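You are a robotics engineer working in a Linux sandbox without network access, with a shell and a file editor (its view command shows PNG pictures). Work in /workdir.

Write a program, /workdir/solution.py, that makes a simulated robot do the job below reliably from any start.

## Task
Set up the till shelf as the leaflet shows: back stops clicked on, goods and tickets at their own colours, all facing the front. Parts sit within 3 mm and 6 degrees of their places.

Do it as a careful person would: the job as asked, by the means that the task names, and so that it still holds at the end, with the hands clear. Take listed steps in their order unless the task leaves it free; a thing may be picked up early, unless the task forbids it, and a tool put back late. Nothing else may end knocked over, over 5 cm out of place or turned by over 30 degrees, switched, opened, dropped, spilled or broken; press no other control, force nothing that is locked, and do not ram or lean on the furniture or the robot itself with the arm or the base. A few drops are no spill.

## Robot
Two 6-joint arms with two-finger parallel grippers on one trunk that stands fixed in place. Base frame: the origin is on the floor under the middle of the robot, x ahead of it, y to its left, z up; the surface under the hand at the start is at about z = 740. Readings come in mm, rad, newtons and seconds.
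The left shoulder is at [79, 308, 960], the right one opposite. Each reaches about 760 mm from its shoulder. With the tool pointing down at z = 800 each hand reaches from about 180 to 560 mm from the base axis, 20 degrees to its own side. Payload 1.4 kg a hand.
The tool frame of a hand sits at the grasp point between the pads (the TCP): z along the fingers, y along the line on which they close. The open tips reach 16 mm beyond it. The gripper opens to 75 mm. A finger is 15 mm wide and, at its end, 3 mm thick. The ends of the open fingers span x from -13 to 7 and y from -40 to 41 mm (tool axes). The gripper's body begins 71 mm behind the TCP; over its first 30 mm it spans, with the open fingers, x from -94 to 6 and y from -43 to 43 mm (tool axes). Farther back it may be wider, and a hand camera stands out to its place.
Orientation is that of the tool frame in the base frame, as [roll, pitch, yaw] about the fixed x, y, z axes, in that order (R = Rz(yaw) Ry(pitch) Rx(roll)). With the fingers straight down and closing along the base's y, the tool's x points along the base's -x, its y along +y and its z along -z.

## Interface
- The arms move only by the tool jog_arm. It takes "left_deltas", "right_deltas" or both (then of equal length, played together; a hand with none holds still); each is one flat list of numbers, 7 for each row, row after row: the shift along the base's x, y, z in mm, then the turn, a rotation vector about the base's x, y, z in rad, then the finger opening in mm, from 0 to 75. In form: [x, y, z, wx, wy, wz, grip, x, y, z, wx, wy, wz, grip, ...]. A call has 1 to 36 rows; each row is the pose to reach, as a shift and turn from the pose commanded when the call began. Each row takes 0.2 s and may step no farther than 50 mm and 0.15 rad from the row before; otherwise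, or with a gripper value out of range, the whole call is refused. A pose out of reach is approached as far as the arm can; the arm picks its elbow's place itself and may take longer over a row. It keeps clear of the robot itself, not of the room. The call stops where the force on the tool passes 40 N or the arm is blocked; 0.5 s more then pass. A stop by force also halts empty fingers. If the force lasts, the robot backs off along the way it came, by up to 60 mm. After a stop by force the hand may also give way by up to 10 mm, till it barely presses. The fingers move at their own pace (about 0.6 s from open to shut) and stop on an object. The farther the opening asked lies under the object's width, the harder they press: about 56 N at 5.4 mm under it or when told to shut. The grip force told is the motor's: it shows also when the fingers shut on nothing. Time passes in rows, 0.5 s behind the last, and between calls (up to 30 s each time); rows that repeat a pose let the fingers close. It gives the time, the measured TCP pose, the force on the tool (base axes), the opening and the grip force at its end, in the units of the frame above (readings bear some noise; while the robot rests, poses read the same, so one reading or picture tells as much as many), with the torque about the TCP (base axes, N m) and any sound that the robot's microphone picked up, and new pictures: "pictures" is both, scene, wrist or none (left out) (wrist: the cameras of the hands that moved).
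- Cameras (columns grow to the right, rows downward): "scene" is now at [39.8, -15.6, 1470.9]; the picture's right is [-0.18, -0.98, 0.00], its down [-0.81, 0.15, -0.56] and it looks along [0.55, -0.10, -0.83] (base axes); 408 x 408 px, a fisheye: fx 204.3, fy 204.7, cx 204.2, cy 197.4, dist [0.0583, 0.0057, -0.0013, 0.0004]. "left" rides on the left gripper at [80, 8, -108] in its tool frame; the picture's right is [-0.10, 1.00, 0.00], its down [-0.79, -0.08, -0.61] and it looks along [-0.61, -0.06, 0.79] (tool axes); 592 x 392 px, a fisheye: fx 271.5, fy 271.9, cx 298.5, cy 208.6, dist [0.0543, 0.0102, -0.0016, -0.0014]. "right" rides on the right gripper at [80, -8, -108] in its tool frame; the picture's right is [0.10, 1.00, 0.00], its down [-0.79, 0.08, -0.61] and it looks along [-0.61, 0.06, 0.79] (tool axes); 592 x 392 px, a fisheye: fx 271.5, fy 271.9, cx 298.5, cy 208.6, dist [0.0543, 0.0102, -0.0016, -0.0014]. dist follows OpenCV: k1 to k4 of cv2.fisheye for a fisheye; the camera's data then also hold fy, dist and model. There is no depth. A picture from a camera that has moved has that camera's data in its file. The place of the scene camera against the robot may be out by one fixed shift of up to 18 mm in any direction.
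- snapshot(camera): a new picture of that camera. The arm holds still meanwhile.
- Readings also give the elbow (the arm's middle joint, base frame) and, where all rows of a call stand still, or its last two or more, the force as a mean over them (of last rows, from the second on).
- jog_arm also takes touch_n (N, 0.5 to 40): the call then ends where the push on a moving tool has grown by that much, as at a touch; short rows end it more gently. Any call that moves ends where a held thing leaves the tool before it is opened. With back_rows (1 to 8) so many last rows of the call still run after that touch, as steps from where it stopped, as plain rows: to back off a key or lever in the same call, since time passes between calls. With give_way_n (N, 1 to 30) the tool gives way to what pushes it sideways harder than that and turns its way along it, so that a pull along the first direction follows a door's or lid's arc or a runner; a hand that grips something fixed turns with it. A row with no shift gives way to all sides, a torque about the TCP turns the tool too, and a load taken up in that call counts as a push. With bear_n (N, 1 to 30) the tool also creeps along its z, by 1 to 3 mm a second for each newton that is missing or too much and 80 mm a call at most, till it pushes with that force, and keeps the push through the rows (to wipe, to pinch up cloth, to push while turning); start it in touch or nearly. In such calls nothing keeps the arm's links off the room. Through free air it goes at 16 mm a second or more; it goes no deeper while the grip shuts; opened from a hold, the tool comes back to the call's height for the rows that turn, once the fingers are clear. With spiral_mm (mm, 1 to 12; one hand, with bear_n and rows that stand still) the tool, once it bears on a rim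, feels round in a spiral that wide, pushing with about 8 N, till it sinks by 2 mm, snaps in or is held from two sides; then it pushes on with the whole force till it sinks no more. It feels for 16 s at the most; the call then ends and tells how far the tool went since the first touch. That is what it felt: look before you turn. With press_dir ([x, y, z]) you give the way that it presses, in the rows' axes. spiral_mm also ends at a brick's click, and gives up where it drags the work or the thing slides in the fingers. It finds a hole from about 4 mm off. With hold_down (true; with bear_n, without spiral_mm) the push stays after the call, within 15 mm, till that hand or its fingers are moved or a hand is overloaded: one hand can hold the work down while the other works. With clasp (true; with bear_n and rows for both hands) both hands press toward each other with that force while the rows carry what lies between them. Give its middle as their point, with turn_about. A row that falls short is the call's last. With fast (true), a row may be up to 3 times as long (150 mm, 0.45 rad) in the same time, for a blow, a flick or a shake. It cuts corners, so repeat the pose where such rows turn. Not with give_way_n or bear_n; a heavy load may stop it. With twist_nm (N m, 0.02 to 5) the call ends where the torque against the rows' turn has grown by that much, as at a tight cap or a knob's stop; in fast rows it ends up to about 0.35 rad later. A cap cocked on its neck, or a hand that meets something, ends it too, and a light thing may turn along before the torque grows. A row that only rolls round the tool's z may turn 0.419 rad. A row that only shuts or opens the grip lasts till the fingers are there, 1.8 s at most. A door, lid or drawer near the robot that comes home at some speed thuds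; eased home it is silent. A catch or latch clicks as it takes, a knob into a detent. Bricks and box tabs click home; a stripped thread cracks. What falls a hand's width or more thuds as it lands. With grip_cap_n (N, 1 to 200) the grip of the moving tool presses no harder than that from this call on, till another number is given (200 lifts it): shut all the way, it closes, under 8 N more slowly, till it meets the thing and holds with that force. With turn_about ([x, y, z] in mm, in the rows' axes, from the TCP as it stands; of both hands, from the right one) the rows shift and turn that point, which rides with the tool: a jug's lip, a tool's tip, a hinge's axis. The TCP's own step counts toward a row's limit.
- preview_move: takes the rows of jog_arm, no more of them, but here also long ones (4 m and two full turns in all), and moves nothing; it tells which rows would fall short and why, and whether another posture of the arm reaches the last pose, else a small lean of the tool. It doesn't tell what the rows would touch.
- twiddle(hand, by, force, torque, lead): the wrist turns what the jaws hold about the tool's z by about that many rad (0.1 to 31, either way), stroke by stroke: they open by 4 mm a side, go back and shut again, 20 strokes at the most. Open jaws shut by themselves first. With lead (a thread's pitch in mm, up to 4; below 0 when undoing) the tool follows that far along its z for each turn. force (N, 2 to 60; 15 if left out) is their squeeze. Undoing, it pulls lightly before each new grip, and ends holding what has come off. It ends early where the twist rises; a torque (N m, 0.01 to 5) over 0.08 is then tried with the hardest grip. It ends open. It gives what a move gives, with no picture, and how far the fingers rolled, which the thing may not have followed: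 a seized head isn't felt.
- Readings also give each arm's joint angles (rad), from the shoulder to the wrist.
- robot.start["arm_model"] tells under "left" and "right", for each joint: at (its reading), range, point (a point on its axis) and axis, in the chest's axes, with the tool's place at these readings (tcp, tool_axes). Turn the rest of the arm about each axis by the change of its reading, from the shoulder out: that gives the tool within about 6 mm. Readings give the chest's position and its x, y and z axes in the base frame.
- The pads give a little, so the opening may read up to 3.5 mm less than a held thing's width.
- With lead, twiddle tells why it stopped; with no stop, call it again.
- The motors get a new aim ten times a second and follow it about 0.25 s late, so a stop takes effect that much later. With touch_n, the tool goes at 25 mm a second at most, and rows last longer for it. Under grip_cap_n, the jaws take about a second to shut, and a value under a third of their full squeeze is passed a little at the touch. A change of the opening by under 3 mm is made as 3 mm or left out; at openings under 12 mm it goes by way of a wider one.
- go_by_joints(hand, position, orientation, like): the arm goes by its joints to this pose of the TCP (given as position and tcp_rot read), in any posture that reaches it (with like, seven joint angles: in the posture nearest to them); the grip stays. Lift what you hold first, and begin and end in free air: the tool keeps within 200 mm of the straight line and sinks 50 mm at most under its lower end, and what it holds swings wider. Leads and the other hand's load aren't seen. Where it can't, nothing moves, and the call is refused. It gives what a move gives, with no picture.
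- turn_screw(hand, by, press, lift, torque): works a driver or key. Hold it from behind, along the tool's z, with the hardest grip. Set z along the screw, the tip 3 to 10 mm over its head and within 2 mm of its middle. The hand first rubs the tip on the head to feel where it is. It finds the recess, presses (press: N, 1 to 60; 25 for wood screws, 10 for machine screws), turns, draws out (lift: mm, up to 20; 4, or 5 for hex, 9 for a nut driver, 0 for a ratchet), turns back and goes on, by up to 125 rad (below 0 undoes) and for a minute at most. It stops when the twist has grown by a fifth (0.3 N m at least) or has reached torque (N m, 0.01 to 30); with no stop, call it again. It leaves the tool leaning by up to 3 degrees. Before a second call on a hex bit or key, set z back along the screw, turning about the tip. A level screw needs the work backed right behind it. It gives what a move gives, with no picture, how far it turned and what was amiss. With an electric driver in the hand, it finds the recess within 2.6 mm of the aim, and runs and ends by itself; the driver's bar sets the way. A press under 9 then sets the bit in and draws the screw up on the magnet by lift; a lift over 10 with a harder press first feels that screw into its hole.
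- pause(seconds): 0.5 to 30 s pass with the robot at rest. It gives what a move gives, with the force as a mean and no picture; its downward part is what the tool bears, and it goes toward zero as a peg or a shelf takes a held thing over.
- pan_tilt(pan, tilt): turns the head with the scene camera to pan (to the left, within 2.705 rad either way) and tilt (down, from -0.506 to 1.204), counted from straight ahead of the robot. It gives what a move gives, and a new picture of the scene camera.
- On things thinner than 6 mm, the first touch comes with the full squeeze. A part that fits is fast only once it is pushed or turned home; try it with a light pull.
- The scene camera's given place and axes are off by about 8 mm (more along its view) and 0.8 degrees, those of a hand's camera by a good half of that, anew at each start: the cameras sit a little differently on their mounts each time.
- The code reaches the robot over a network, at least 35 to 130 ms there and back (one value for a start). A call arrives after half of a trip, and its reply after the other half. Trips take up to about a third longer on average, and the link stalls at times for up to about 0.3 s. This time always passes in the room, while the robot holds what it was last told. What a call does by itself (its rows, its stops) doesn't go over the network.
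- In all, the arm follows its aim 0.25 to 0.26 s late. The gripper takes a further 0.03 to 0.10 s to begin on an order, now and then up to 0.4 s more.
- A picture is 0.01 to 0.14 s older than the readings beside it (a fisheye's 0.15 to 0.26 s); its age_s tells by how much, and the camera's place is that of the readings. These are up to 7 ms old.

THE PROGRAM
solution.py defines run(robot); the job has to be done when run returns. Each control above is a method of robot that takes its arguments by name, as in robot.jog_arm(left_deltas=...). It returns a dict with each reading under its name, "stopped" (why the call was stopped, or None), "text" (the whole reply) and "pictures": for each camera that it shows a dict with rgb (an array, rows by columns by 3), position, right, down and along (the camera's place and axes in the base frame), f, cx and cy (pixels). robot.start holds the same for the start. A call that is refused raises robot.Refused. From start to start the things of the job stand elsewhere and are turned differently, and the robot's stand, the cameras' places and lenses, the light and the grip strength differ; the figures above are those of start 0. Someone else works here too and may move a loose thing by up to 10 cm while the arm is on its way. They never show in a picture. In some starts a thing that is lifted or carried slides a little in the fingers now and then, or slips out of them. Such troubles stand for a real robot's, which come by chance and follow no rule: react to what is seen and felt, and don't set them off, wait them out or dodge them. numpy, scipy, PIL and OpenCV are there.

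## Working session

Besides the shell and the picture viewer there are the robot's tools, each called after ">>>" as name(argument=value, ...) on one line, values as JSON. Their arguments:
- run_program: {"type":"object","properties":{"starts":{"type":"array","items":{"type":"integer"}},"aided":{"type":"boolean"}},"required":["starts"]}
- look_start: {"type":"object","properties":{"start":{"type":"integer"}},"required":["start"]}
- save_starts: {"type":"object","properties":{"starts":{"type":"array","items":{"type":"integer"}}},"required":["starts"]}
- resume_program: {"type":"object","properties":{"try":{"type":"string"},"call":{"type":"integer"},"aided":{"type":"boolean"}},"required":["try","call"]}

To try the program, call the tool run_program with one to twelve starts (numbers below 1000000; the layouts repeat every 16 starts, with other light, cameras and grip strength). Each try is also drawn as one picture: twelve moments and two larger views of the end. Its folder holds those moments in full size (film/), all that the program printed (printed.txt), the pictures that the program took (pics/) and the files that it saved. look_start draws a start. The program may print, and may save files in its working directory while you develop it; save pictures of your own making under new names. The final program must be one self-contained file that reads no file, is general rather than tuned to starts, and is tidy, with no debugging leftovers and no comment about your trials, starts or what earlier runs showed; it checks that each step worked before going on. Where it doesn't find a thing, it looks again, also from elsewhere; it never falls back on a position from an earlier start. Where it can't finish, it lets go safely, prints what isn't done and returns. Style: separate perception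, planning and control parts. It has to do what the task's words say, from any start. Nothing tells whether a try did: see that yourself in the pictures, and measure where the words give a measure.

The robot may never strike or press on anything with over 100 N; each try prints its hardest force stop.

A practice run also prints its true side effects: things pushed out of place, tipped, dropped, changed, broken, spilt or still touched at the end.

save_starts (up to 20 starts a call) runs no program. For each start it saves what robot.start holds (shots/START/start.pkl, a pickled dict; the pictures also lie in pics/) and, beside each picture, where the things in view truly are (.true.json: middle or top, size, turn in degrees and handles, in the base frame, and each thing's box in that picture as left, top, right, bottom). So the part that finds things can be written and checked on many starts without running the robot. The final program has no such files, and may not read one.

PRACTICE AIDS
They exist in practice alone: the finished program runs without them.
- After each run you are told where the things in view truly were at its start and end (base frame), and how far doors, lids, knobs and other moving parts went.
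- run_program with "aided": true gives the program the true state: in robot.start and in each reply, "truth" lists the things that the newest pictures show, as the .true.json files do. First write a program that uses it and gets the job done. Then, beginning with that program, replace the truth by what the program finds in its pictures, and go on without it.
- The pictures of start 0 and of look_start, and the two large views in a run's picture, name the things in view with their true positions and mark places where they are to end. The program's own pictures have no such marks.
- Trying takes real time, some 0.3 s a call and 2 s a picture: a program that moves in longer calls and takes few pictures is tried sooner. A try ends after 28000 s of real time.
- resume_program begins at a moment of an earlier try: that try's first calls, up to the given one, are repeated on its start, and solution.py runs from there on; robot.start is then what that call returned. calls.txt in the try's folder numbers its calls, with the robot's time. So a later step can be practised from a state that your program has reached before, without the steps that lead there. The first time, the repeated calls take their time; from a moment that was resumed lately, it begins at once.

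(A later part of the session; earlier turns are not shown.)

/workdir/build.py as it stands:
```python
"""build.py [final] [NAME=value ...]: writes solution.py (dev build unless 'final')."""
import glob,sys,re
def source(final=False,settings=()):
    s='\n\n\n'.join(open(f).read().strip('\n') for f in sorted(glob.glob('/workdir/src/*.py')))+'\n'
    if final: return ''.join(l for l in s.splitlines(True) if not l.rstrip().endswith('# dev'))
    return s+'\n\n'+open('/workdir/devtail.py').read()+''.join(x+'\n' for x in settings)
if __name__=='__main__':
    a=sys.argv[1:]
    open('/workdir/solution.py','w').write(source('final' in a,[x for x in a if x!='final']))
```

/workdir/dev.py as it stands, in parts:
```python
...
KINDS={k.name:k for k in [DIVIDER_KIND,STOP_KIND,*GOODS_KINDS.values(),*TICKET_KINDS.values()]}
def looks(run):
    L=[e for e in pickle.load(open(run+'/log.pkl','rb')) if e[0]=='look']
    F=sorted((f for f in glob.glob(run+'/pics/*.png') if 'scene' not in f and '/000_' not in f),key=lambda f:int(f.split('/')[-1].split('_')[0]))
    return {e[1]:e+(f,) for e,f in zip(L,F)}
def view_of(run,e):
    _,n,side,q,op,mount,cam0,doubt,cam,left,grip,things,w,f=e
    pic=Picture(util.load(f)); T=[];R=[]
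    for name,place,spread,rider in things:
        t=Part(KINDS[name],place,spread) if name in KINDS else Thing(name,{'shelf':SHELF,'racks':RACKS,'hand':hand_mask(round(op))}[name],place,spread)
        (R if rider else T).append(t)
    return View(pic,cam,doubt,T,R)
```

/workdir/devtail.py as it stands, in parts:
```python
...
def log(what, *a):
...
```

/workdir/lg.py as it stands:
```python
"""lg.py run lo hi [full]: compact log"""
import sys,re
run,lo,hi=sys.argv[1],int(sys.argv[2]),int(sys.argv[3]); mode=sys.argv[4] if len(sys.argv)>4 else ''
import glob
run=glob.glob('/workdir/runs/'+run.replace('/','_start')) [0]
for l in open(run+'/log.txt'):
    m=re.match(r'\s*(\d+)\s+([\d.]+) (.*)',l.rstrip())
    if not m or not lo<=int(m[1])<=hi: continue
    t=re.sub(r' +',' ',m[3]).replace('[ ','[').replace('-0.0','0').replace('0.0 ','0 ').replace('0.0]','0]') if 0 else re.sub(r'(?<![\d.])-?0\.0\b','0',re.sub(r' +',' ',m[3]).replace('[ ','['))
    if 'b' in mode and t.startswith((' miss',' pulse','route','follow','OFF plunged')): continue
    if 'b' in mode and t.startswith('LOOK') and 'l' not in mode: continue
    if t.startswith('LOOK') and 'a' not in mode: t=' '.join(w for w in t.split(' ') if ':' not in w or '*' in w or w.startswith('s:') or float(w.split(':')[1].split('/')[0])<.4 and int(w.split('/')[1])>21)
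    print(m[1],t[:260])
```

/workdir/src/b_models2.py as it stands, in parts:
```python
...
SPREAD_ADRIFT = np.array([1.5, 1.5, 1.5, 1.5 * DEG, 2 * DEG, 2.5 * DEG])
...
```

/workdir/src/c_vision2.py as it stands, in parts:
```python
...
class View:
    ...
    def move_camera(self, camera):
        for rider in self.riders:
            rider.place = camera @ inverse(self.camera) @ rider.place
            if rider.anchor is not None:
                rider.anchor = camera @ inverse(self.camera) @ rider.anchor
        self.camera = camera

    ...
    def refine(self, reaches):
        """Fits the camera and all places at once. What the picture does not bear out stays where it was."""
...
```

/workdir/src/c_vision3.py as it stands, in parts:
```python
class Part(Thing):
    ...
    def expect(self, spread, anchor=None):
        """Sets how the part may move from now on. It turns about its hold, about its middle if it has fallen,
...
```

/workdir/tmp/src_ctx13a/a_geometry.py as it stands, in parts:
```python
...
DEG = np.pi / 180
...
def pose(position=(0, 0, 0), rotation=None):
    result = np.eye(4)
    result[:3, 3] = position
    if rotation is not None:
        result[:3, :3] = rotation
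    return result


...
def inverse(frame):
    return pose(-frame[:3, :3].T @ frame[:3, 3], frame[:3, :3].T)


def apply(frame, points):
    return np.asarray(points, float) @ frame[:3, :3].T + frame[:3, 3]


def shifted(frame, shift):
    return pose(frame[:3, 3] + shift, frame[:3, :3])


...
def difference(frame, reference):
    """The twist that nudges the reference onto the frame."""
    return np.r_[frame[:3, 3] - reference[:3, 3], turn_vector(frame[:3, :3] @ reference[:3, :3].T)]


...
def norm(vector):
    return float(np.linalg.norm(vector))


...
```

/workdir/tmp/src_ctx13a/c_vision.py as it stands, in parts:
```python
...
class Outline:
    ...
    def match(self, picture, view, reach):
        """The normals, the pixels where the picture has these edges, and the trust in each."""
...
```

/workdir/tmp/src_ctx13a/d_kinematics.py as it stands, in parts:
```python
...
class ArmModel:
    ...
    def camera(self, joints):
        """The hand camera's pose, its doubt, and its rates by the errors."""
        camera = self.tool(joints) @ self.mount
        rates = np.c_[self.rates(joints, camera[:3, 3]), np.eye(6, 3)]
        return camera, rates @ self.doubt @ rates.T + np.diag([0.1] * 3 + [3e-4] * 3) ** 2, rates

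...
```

View /workdir/tmp/a.png

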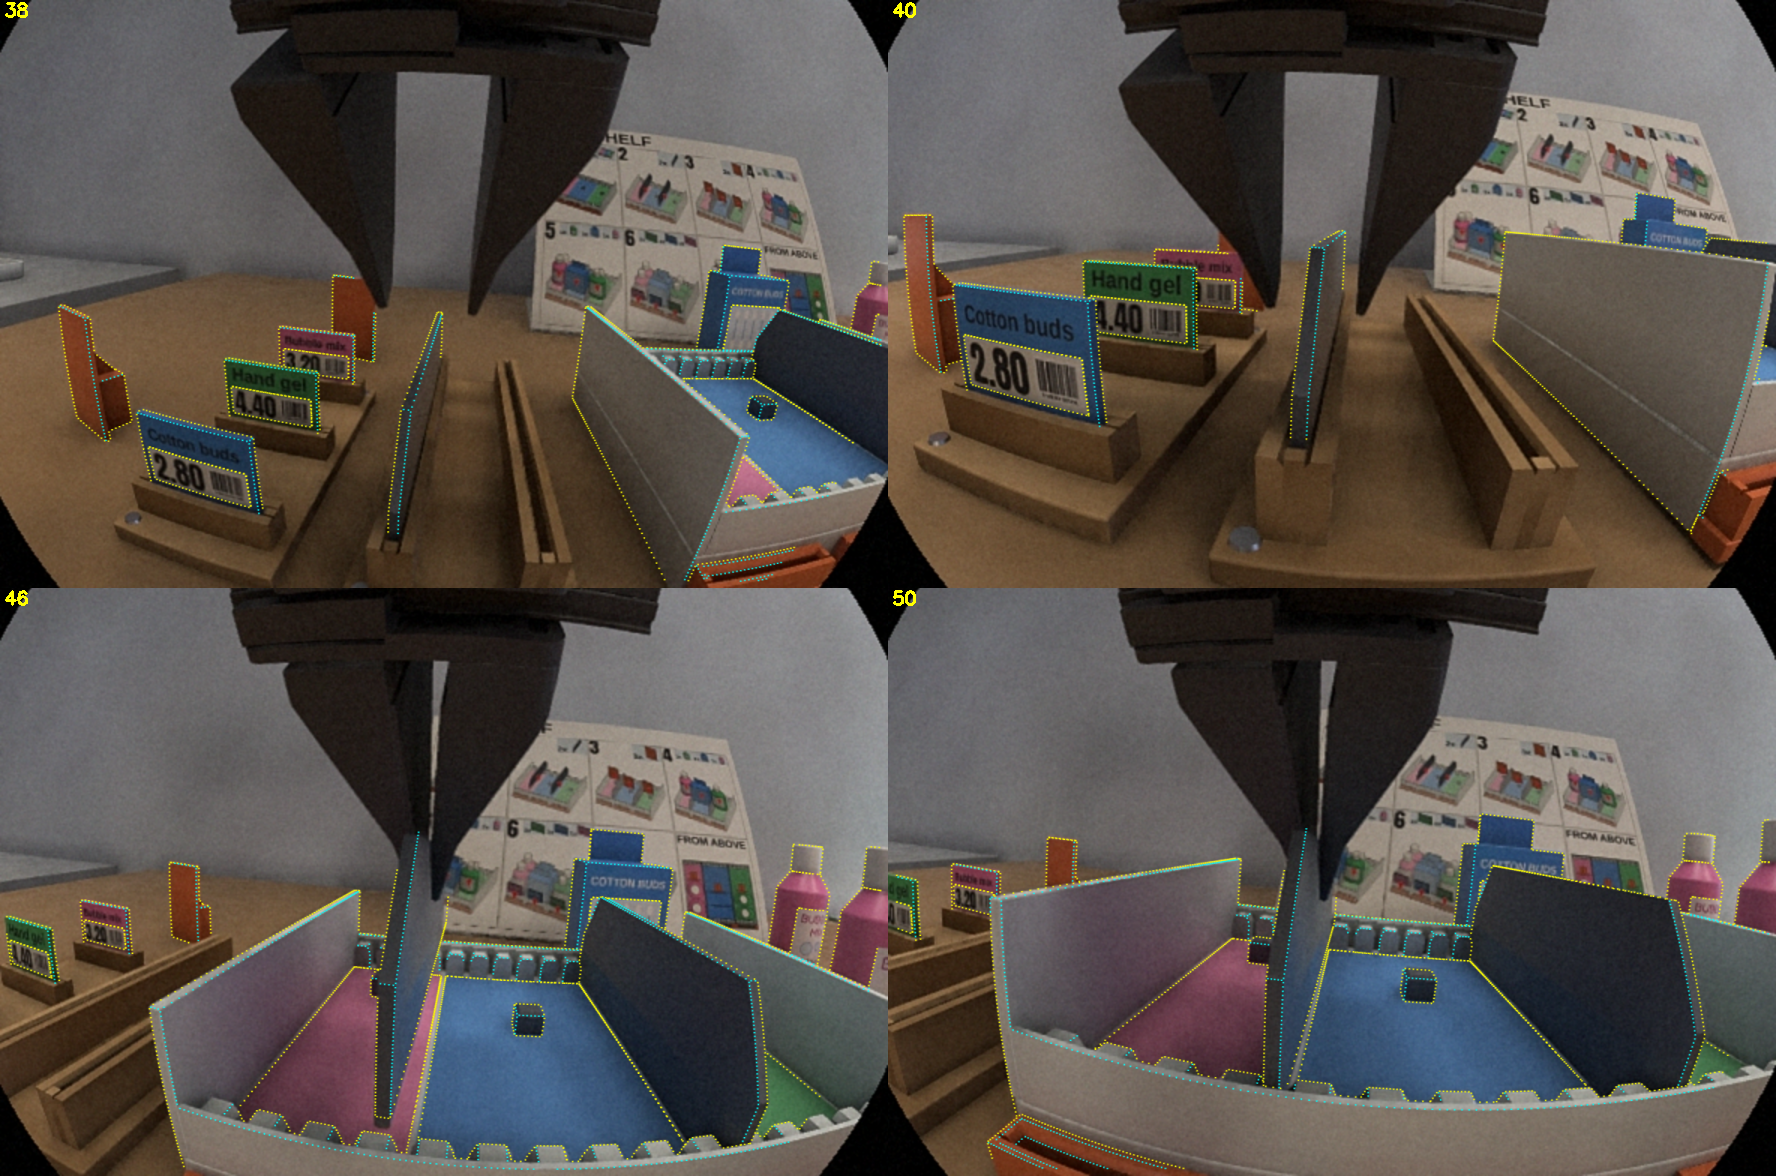

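```bash
cd /workdir && cat > tmp/t30.py <<'EOF'
import sys; sys.path.insert(0,'/workdir')
from dev import *
run='runs/035_start129'; L=looks(run)
for n in (36,38,40):
    e=L[n]
    v=view_of(run,e); S=v.things[0].place
    print(n,'cam in shelf',apply(inverse(S),v.camera[:3,3]),[ (t.name[:8],apply(inverse(S),t.place[:3,3]).round(1).tolist(),(difference(inverse(S)@t.place,pose())[3:]/DEG).round(1).tolist()) for t in v.things if 'ticket' in t.name or 'divider' in t.name])
    print('  prior sd',np.sqrt(np.diag(e[7]))[:3],np.sqrt(np.diag(e[7]))[3:]/DEG,'post',np.sqrt(np.diag(e[9]))[:3], 'moved',difference(e[8],e[6])[:3])
    for dx in (-6,-3,0,3,6):
        v=view_of(run,e); c0=v.camera; v.move_camera(shifted(c0,np.array([dx,0,0.]))); v.expected=v.camera; v.doubt=e[7]*9
        for t in v.things:
            if 'ticket' in t.name: t.expect(SPREAD_ADRIFT)
        v.refine((8,8,6,6,4,3,2,1.5))
        print('   ',dx,difference(v.camera,c0)[:3],difference(v.camera,c0)[3:]/DEG,' '.join('%s:%.2f/%d'%(t.name[:7],v.support[t],v.count[t]) for t in v.support if v.count[t]>10))
EOF
python tmp/t30.py; python lg.py 035/129 0 27 a | grep -E "LOOK|survey|PLAN" | cut -c1-230
```

```text
36 cam in shelf [-167.3  -50.5  157.8] [('divider', [-0.1, -34.9, 23.8], [2.1, -0.0, -0.1]), ('divider', [-0.7, 202.5, 7.9], [0.4, 0.5, 0.1]), ('blue tic', [-75.1, 274.7, 8.0], [0.0, 0.0, 0.0]), ('green ti', [-14.8, 274.8, 8.0], [0.1, -0.1, 0.0]), ('pink tic', [45.3, 275.0, 8.1], [0.5, 0.1, 0.0])]
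  prior sd [1.3 1.1 1.7] [0.2 0.4 0.2] post [0.1 0.2 0.1] moved [-0.7  0.0 -0.6]
    -6 [-0.1  0.1 -0.1] [-0.0 -0.0 -0.0] shelf:0.81/682 divider:0.50/97 divider:0.88/34 pink ti:0.80/15 green b:0.98/56 pink bo:0.72/72 pink bo:0.79/156 blue bo:0.92/76 back st:0.88/25
    -3 [-0.1  0.0 -0.1] [-0.0 -0.0 -0.0] shelf:0.81/674 divider:0.50/97 divider:0.86/34 pink ti:0.82/16 green b:0.98/56 pink bo:0.72/72 pink bo:0.79/155 blue bo:0.92/76 back st:0.88/25
    0 [-0.0  0.0 -0.1] [-0.0 -0.0 -0.0] shelf:0.80/681 divider:0.50/97 divider:0.88/33 pink ti:0.72/16 green b:0.98/56 pink bo:0.71/72 pink bo:0.79/155 blue bo:0.92/75 back st:0.88/25
    3 [-0.0  0.0 -0.0] [-0.0 -0.0 -0.0] shelf:0.81/679 divider:0.50/97 divider:0.86/34 pink ti:0.82/16 green b:0.98/56 pink bo:0.70/70 pink bo:0.79/156 blue bo:0.92/75 back st:0.92/25
    6 [0.0 0.0 0.0] [-0.0  0.0 -0.0] shelf:0.81/684 divider:0.51/97 divider:0.88/33 pink ti:0.78/16 green b:0.98/56 pink bo:0.70/70 pink bo:0.79/156 blue bo:0.92/75 back st:0.96/25
38 cam in shelf [-177.3  187.3  121.4] [('divider', [-0.3, -34.9, 23.8], [2.4, -0.0, -0.1]), ('divider', [-0.2, 203.0, 8.0], [0.3, 0.0, -0.0]), ('blue tic', [-75.5, 274.9, 8.0], [0.1, 0.1, -0.0]), ('green ti', [-15.3, 274.9, 8.0], [0.1, -0.1, 0.1]), ('pink tic', [44.9, 274.9, 8.1], [0.2, -0.0, 0.2])]
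  prior sd [3.6 3.2 4.5] [0.7 0.6 0.6] post [0.2 0.3 0.3] moved [ 0.9 -1.9 -4.1]
    -6 [-0.0 -0.7 -0.4] [ 0.1 -0.1  0.1] shelf:0.62/265 divider:0.50/51 divider:0.96/53 blue ti:0.80/129 green t:0.84/101 pink ti:0.96/73 pink bo:0.69/26 blue bo:0.92/83 back st:1.00/29 back st:0.98/65
    -3 [-0.1 -0.7 -0.3] [ 0.1 -0.1  0.1] shelf:0.62/264 divider:0.45/51 divider:0.96/53 blue ti:0.79/128 green t:0.83/99 pink ti:0.96/73 pink bo:0.69/26 blue bo:0.91/82 back st:1.00/29 back st:0.98/65
    0 [-0.1 -0.6 -0.3] [ 0.1 -0.1  0.1] shelf:0.62/265 divider:0.48/51 divider:0.96/53 blue ti:0.79/129 green t:0.83/99 pink ti:0.95/72 pink bo:0.69/26 blue bo:0.90/85 back st:1.00/29 back st:0.98/65
    3 [-0.0 -0.6 -0.3] [ 0.1 -0.1  0.1] shelf:0.62/266 divider:0.47/51 divider:0.96/53 blue ti:0.79/129 green t:0.85/100 pink ti:0.96/73 pink bo:0.69/26 blue bo:0.90/86 back st:1.00/29 back st:0.98/65
    6 [-0.1 -0.6 -0.3] [ 0.1 -0.1  0.1] shelf:0.63/263 divider:0.51/51 divider:0.96/53 blue ti:0.79/129 green t:0.83/101 pink ti:0.96/73 pink bo:0.69/26 blue bo:0.90/85 back st:1.00/29 back st:0.98/65
40 cam in shelf [-150.5  194.6   68.8] [('divider', [-0.3, -34.9, 23.8], [2.4, -0.0, -0.1]), ('divider', [0.0, 203.0, 8.0], [0.2, -0.2, -0.0]), ('blue tic', [-75.7, 274.7, 8.0], [0.1, -0.3, -0.0]), ('green ti', [-15.2, 274.9, 7.9], [0.0, -0.2, 0.0]), ('pink tic', [44.9, 274.8, 8.0], [0.1, -0.1, 0.1])]
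  prior sd [1.5 1.5 2.4] [0.3 0.3 0.2] post [0.2 0.4 0.1] moved [-1.0  1.5  0.5]
    -6 [-0.1 -0.2 -0.1] [ 0.0 -0.0  0.1] shelf:0.37/209 divider:0.81/18 divider:0.77/54 blue ti:0.96/172 green t:0.86/113 pink ti:0.85/61 blue bo:0.94/31 back st:0.98/63
    -3 [-0.1 -0.2 -0.0] [ 0.0 -0.0  0.1] shelf:0.37/210 divider:0.81/18 divider:0.77/54 blue ti:0.96/171 green t:0.86/113 pink ti:0.85/59 blue bo:0.94/31 back st:1.00/63
    0 [-0.1 -0.2 -0.0] [-0.0  0.0  0.1] shelf:0.37/210 divider:0.81/18 divider:0.76/55 blue ti:0.96/170 green t:0.86/113 pink ti:0.83/64 blue bo:0.94/31 back st:1.00/62
    3 [-0.1 -0.1  0.0] [-0.0  0.0  0.1] shelf:0.36/205 divider:0.80/17 divider:0.78/53 blue ti:0.96/171 green t:0.87/112 pink ti:0.85/60 blue bo:0.91/33 back st:1.00/62
    6 [-0.1 -0.1  0.0] [-0.0  0.0  0.1] shelf:0.36/205 divider:0.79/16 divider:0.77/54 blue ti:0.95/172 green t:0.88/113 pink ti:0.86/58 blue bo:0.87/34 back st:1.00/63
5 survey [558.8 -91.6] 0.7 [('divider', 557, 65), ('divider', 556, 111), ('blue ticket', 480, 182), ('green ticket', 540, 183), ('pink ticket', 600, 184), ('green bottle', 560, -406), ('green bottle', 426, -270), ('pink bottle', 7
5 PLAN divider [557.0 65.0 748.0] yaw 1 -> right divider [559.0 -127.0] yaw 1 right tilt 40 yaw 0 cost 7.4
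7 LOOK r tool [19.9 5.4 -0.8] [-0.9 0.8 2.5] s:0.83/610 d:0.36/28 d:0.65/20 bt:0.66/21 gt:0.64/21 gb:0.81/33 pb:0.83/82 pb:0.89/108 bb:0.96/79 bs:0.94/35 bs:0.93/30
7 PLAN divider [557.0 65.0 748.0] yaw 1 -> right divider [559.0 -127.0] yaw 1 right tilt 35 yaw 0 cost 5.9
9 LOOK r tool [1.5 -3.9 -2.6] [-0.6 0 0.1] s:0.76/558 d*:0.95/60 d:0.92/49 bt:0.77/96 gt:0.79/85 pt:0.83/72 pb:0.65/66 bb:0.97/128 bs:0.98/44 bs:0.95/57 col 0.94
9 PLAN divider [557.0 65.0 748.0] yaw 1 -> right divider [559.0 -127.0] yaw 1 right tilt 35 yaw 0 cost 5.9
11 LOOK r tool [-0.7 1.4 -0.3] [0.1 0 0.3] s:0.61/387 d*:0.82/64 d:0.95/40 bt:0.76/101 gt:0.75/100 pt:0.69/46 bb:0.90/70 col 0.94
16 LOOK r tool [-1.0 2.3 1.7] [0.3 -0.1 0] grip [0.1 0.1 0.1] [0.1 0 0.1] s:0.84/788 d:0.81/31 gb:0.92/22 pb:0.68/87 pb:0.65/165 bb:0.93/103 bs:0.88/24 d*:0.84/87 col 0.66
23 LOOK r tool [0.4 -1.2 0.2] [0 0 -0.1] grip [0.5 -0.5 0.2] [-0.1 -0.3 -0.3] s:0.83/732 d:0.82/28 pb:0.67/92 pb:0.63/173 bb:0.93/107 bs:0.85/20 d*:0.85/85 col 0.63
26 LOOK r tool [0 -0.2 -0.5] [0 0.1 0] grip [0 0.5 0.1] [0.2 -0.1 0.3] s:0.85/819 d:0.90/30 pb:0.72/92 pb:0.62/172 bb:0.94/108 bs:0.90/20 d*:0.76/86 col 0.61
```

```bash
cd /workdir && cat > tmp/t31.py <<'EOF'
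"""changes of the grip between looks, in the tool's axes, at the hold"""
import sys; sys.path.insert(0,'/workdir')
from dev import *
import re
for run in sorted(glob.glob('runs/03[2-5]_start*')+glob.glob('runs/02[89]_start*')):
    if not os.path.exists(run+'/log.pkl'): continue
    L=looks(run); txt=open(run+'/log.txt').read().split('\n')
    for l in txt:
        m=re.match(r'\s*(\d+)\s+[\d.]+ LOOK .*grip \[(.*?)\] \[(.*?)\]',l)
        if not m: continue
        v=np.array((m[2]+' '+m[3]).split(),float); n=int(m[1])
        if n not in L: continue
        name=[t for t in L[n][11] if t[3] and t[0]!='hand'][0]
        d=v[:3]+np.cross(v[3:]*DEG,name[1][:3,:3]@KINDS[name[0]].hold)
        if norm(d)>3 and not (run[5:8] in('033','034') and run[-3:] in('101','106')):
            tool=L[n][8]@inverse(L[n][5]); prev=max(k for k in L if k<n)
            print(run[5:],n,name[0][:9],'first' if L[prev][10] is None else 'later','world',d,'tool',tool[:3,:3].T@d,'rot',v[3:],'tilt %.0f'%(np.arccos(-tool[2,2])/DEG))
EOF
python tmp/t31.py | sed 's/  */ /g' | head -60
```

```text
028_start54 152 blue box first world [ 0.3 -0.3 -3.1] tool [ 1.5 -0.2 2.7] rot [-0.3 -2.2 0.3] tilt 35
029_start76 134 back stop first world [-2.0 0.0 -4.3] tool [4.6 0.0 1.2] rot [ 1.0 0.1 -0.0] tilt 51
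029_start76 410 green tic first world [-0.3 0.0 -4.7] tool [3.1 0.0 3.5] rot [ 0.2 -0.9 0.1] tilt 38
029_start79 275 pink bott later world [ 0.2 0.0 -5.1] tool [3.5 0.1 3.8] rot [-0.1 0.2 -2.1] tilt 45
032_start84 249 blue box first world [ 0.7 -0.1 -3.9] tool [ 1.0 -0.0 3.9] rot [ 0.1 -2.8 0.5] tilt 25
033_start107 148 blue box first world [-0.5 -0.2 -4.1] tool [ 2.4 -0.2 3.3] rot [ 0.0 -2.7 0.3] tilt 29
033_start107 191 blue box later world [-0.5 0.0 -4.9] tool [2.8 0.0 4.1] rot [ 0.1 -2.1 0.0] tilt 29
035_start131 274 blue box first world [ 2.6 0.0 -2.8] tool [-1.2 0.0 3.6] rot [0.2 0.3 0.6] tilt 25
035_start132 168 blue box later world [-1.5 -0.1 -3.3] tool [ 3.4 -0.0 1.4] rot [-0.3 -1.0 1.0] tilt 43
035_start132 283 blue box first world [ 2.2 0.1 -3.5] tool [-0.5 0.1 4.1] rot [ 0.7 0.7 -0.1] tilt 25
035_start133 147 blue box first world [ 0.0 -0.1 -5.8] tool [ 2.4 -0.1 5.3] rot [-0.0 -4.7 0.5] tilt 25
035_start143 474 blue tick first world [-0.3 0.0 -4.0] tool [2.7 0.0 3.0] rot [-0.2 0.6 0.4] tilt 38
```

```bash
cd /workdir && python lg.py 035/132 290 420 b | cut -c1-170 | grep -v "locate" | head -90
```

```text
292 OFF lined front blue box [1.8 -0.1 17.8] [-0.7 -0.2 -1.1]
294 OFF seen front blue box [-0.5 -2.1 1.2] [-1.5 0.7 -1.0]
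296 OFF lined front blue box [0.4 1.1 2.5] [-0.8 0.6 -0.8]
298 OFF seen front blue box [-0.2 0.8 0.8] [-1.0 0.8 -0.8]
300 OFF seated front blue box [-0.1 0.9 0.8] [-1.0 0.8 -0.8]
301 grip 62.0 -> 61.6 N 0 None
303 SOUGHT blue box [-0.9 -0.4 3.4] [0 -0.8 -0.2] support 0.73 -> 0.84
303 OFF left front blue box [-0.6 1.3 3.4] [0 -0.8 -0.7]
305 OFF again front blue box [-0.8 0.5 3.4] [0 -0.9 -0.8]
305 SETBACK the blue box has not stayed in its place
305 PLAN blue box [478.0 -78.0 767.0] yaw -1 -> front blue box [478.0 -79.0] yaw -1 right tilt 25 yaw 0 cost 6.5
307 PLAN blue box [478.0 -78.0 767.0] yaw -1 -> front blue box [478.0 -79.0] yaw -1 right tilt 25 yaw 0 cost 6.5
309 SOUGHT blue box [0.6 0.1 -1.5] [-0.1 0.2 0.3] support 0.66 -> 0.80
314 grip 0 -> 48.4 N 18.6 None
315 !! ['stopped in row 5 (right hand): the held thing left the tool; the commanded pose is now the measured one']
315 SETBACK the right arm was stopped: stopped in row 5 (right hand): the held thing left the tool; the commanded pose is now the measured one
316 grip 72.0 -> 72.0 N 0.1 None
338 hunt blue box False
338 SETBACK the blue box is not to be found
338 PLAN green bottle [417.0 -264.0 740.0] yaw 22 -> front green bottle [478.0 -156.0] yaw -1 right tilt 20 yaw 0 cost 10.3
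341 PLAN green bottle [417.0 -262.0 740.0] yaw 27 -> front green bottle [478.0 -156.0] yaw -1 right tilt 20 yaw 0 cost 4.3
345 grip 0 -> 22.8 N 50.0 None
346 !! ['stopped in row 5 (right hand): the held thing left the tool; the commanded pose is now the measured one']
346 SETBACK the right arm was stopped: stopped in row 5 (right hand): the held thing left the tool; the commanded pose is now the measured one
347 grip 54.0 -> 54.4 N 0.1 None
354 hunt green bottle True
360 SETBACK the green bottle cannot be taken and brought there
360 PLAN pink bottle [546.0 -242.0 740.0] yaw -24 -> front pink bottle [486.0 -9.0] yaw -1 right tilt 30 yaw 0 cost 2.8
362 SOUGHT pink bottle [-0.3 0 0.2] [0 0 -0.1] support 0.78 -> 0.88
362 PLAN pink bottle [546.0 -242.0 740.0] yaw -24 -> front pink bottle [486.0 -9.0] yaw -1 right tilt 30 yaw 0 cost 2.8
366 grip 0 -> 26.8 N 50.2 None
374 OFF lined front pink bottle [-4.2 5.7 60.2] [0.3 0.3 -0.5]
376 OFF seen front pink bottle [-7.9 2.4 43.6] [-0.9 1.9 -0.5]
385 OFF lined front pink bottle [-2.9 0.1 49.7] [-0.2 -0.3 -1.3]
387 OFF seen front pink bottle [-7.5 -2.3 32.8] [-1.2 1.4 -1.0]
402 OFF lined front pink bottle [1.3 0.5 17.4] [-0.5 0.1 0.1]
404 OFF seen front pink bottle [-1.7 -1.2 4.6] [-1.2 1.1 0]
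406 OFF lined front pink bottle [1.2 1.4 5.2] [-0.7 0.6 -0.1]
408 OFF seen front pink bottle [-0.3 0.4 0.5] [-1.1 1.0 -0.2]
410 OFF seated front pink bottle [-0.3 0.3 0.5] [-1.1 1.1 -0.2]
411 grip 44.0 -> 43.6 N 0.1 None
413 OFF left front pink bottle [0.3 -0.3 0] [0 0 0.1]
```

```bash
cd /workdir; wc -l src/*.py; ls runs | tail -5; cat build.py; cat devtail.py
```

```text
   179 src/a_geometry.py
    95 src/b_models.py
   157 src/b_models2.py
   176 src/c_vision.py
   280 src/c_vision2.py
   229 src/c_vision3.py
   104 src/d_kinematics.py
   300 src/e_planning.py
   270 src/f_control.py
   450 src/g_job.py
  2240 total
035_start134
035_start138
035_start139
035_start140
035_start143
"""build.py [final] [NAME=value ...]: writes solution.py (dev build unless 'final')."""
import glob,sys,re
def source(final=False,settings=()):
    s='\n\n\n'.join(open(f).read().strip('\n') for f in sorted(glob.glob('/workdir/src/*.py')))+'\n'
    if final: return ''.join(l for l in s.splitlines(True) if not l.rstrip().endswith('# dev'))
    return s+'\n\n'+open('/workdir/devtail.py').read()+''.join(x+'\n' for x in settings)
if __name__=='__main__':
    a=sys.argv[1:]
    open('/workdir/solution.py','w').write(source('final' in a,[x for x in a if x!='final']))
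import os, pickle, time, traceback
ONLY = None; LIMIT = 1300
_T0 = time.time(); _LOG = []; _NOW = [0.0]; _N = [0]
np.set_printoptions(precision=1, suppress=True, linewidth=200, floatmode='fixed')
def skipped(goal):
    return ONLY is not None and not any(w in goal.name for w in ONLY)
def _w(*a):
    with open('log.txt', 'a') as f: print('%4d %6.1f' % (_N[0], _NOW[0]), *a, file=f)
def _tw(t): return '%s %s' % (np.array(t[:3]), np.array(t[3:]) / DEG)
def _overlay(view, name):
    sc = 2; pic = view.picture; im = cv2.resize(pic.rgb, None, fx=sc, fy=sc, interpolation=cv2.INTER_CUBIC)
    for t in view.traced():
        o = view.outline(t, 4); px, _ = o.seen(pic, inverse(view.camera) @ t.place)
        for q, cr in zip(px, o.before == o.behind):
            cv2.circle(im, tuple(np.rint(((q + .5) * sc - .5) * 16).astype(int)), 10, (0, 255, 255) if cr else (255, 0, 0) if view.lacks(t) else (255, 255, 0), -1, cv2.LINE_AA, 4)
    cv2.imwrite(name, im[::-1, ::-1, ::-1])
_TRUE = {}; _JOB = []
_NAMES = {'green bottle': 'hand gel bottle', 'pink bottle': 'bubble mix bottle', 'blue box': 'cotton bud box', 'back stop': 'back stop', 'divider': 'shelf divider', **{c + ' ticket': c + ' price ticket' for c in ('pink', 'blue', 'green')}}
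def _truth(part):
    if 'shelf' not in _TRUE or not _JOB: return ''
    s = _TRUE['shelf']; S = upright(s['centre'][0], s['centre'][1], 740, (s['yaw'] + 90) * DEG) @ pose((6.0, 0, 0))
    mine = inverse(_JOB[0].bench.shelf.place) @ part.place; c = apply(mine, part.model.centre)
    same = [(apply(inverse(S), t['centre']), t) for t in _TRUE['all'] if t['name'] == _NAMES[part.name]]
    if not same: return 'T none'
    p, t = min(same, key=lambda e: norm(e[0] - c))
    if lies(mine) or t['tilt'] > 15: return 'T err %s tilt %.0f/%.0f' % (c - p, lean_of(mine) / DEG, t['tilt'])
    return 'T err %s yaw %.0f/%.0f tilt %.0f/%.0f' % (c - p, yaw_of(mine) / DEG, t['yaw'] - s['yaw'], lean_of(mine) / DEG, t['tilt'])
def log(what, *a):
    if what == 'send':
        arm, aims, r = a; _LOG.append(('send', _N[0], arm.side, np.array(aims), arm.joints, r['stopped'], r[arm.side + '_contact_force'], arm.weight))
    elif what == 'follow':
        arm, joints, heading = a; _LOG.append(('follow', _N[0], arm.side, joints, heading, arm.joints, arm.weight, arm.sliding_trim.copy()))
        _w('follow', arm.side[0], len(joints) - 1, 'rows, short', np.rint((joints[-1] - arm.joints) * 1000).astype(int), heading, 'mm', arm.model.tool(joints[-1])[:3, 3] - arm.tool()[:3, 3], 'open %.1f' % arm.opening)
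    elif what == 'pulse':
        arm, want, got, lead = a; _LOG.append(('pulse', _N[0], arm.side, want, got, lead, arm.joints, arm.weight))
        _w('   pulse', np.rint(want * 1000).astype(int), '->', np.rint(got * 1000).astype(int))
    elif what == 'settle': _w('  miss', a[1])
    elif what == 'grip': _w('grip', a[0].asked_opening, '->', a[0].opening, 'N', a[1][a[0].side + '_gripper_force'], a[1]['stopped'])
    elif what == 'look':
        arm, view, cam, focus = a; tool0 = cam @ inverse(arm.model.mount); tool1 = view.camera @ inverse(arm.model.mount)
        s = ' '.join('%s:%.2f/%d' % (''.join(w[0] for w in t.name.split()) + ('*' if t is focus or t is arm.load else ''), view.support[t], view.count[t]) for t in view.count if view.count[t] > 10)
        _w('LOOK', arm.side[0], 'tool', _tw(difference(tool1, tool0)), ('grip ' + _tw(difference(arm.load.place, tool1 @ arm.grip))) if arm.load else '', s, 'col %.2f ' % view.colour_fit(arm.load or focus) + _truth(arm.load or focus) if (arm.load or focus) in view.things else '')
        _LOG.append(('truth', _N[0], _TRUE.get('all')))
        _LOG.append(('look', _N[0], arm.side, arm.joints, arm.opening, arm.model.mount, cam, view.doubt, view.camera, view.doubt_left, arm.grip if arm.load else None, [(t.name, t.place, t.spread, t in view.riders) for t in view.things], arm.weight))
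    elif what == 'route': _w('route', a[0].side, None if a[1] is None else [np.rint(a[0].model.tool(v)[:3, 3]).astype(int).tolist() for v in a[1]])
    elif what == 'plan':
        t = a[0]; z = t.grasp[:3, 2]; _st = lambda p: 'top %s' % p[:3, 2].round(1).tolist() if lies(p) else 'yaw %.0f' % (yaw_of(p) / DEG); _w('PLAN', t.part.name, np.rint(t.part.place[:3, 3]), _st(t.part.place), '->', t.goal.name, np.rint(t.goal.place[:2, 3]), _st(t.goal.place), t.arm.side, 'tilt %.0f yaw %.0f cost %.1f' % (np.arccos(-z[2]) / DEG, np.arctan2(z[1], z[0]) / DEG, t.cost))
    elif what == 'survey':
        _JOB[:] = a[:1]
        if a[0].bench: _w('survey', a[0].bench.shelf.place[:2, 3], '%.1f' % (yaw_of(a[0].bench.shelf.place) / DEG), [(p.name, *np.rint(p.place[:2, 3]).astype(int).tolist()) for p in a[0].bench.parts])
    elif what == 'offset': _w('OFF', a[0], a[1].name, _tw(a[1].offset_of(a[2])), _truth(a[2]) if a[0] not in ('plunged',) else '')
    elif what == 'located':
        p, spot, v = a
        if v.shows(p): _w('  locate', p.name, np.rint(spot), '->', p.middle(), 'top', p.place[:3, 2].round(2).tolist(), 'back', p.place[:3, 0].round(2).tolist(), 'support %.2f/%d col %.2f' % (v.support.get(p, -1), v.count.get(p, 0), v.colour_fit(p)))
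    elif what == 'sought':
        if a[4]: _w('SOUGHT', a[0].name, _tw(difference(a[0].place, a[1])), 'support %.2f -> %.2f' % (a[2].support.get(a[0], -1), a[3].support[a[0]]))
    else: _w(what, *a)
class _Counted:
    def __init__(self, robot): self._r = robot; self.start = robot.start; self.Refused = robot.Refused
    def __getattr__(self, name):
        f = getattr(self._r, name)
        def call(**kw):
            if _NOW[0] > LIMIT or time.time() - _T0 > 7000: raise RuntimeError('dev limit')
            _N[0] += 1; r = f(**kw)
            if 'time_s' in r: _NOW[0] = r['time_s']
            if r.get('truth'):
                _TRUE['all'] = r['truth']
                for t in r['truth']:
                    if t['name'] == 'till shelf': _TRUE['shelf'] = t
            odd = [l for l in r.get('text', '').split('\n') if l and not l.startswith(('left_', 'right_', 'time', 'chest', 'head', 'left joints allow', 'right joints allow', 'stops so far', 'mean force'))]
            odd = [l[:300] for l in odd if 'truth' not in l]
            if odd and name != 'snapshot' and name != 'pan_tilt': _w('!!', odd)
            return r
        return call
_run = run
def run(robot):
    try: _run(_Counted(robot))
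    except Exception: _w(traceback.format_exc()); print(traceback.format_exc()[-200:])
    pickle.dump(_LOG, open('log.pkl', 'wb')); print('wall %.0f s, sim %.0f s, calls %d' % (time.time() - _T0, _NOW[0], _N[0]))
```

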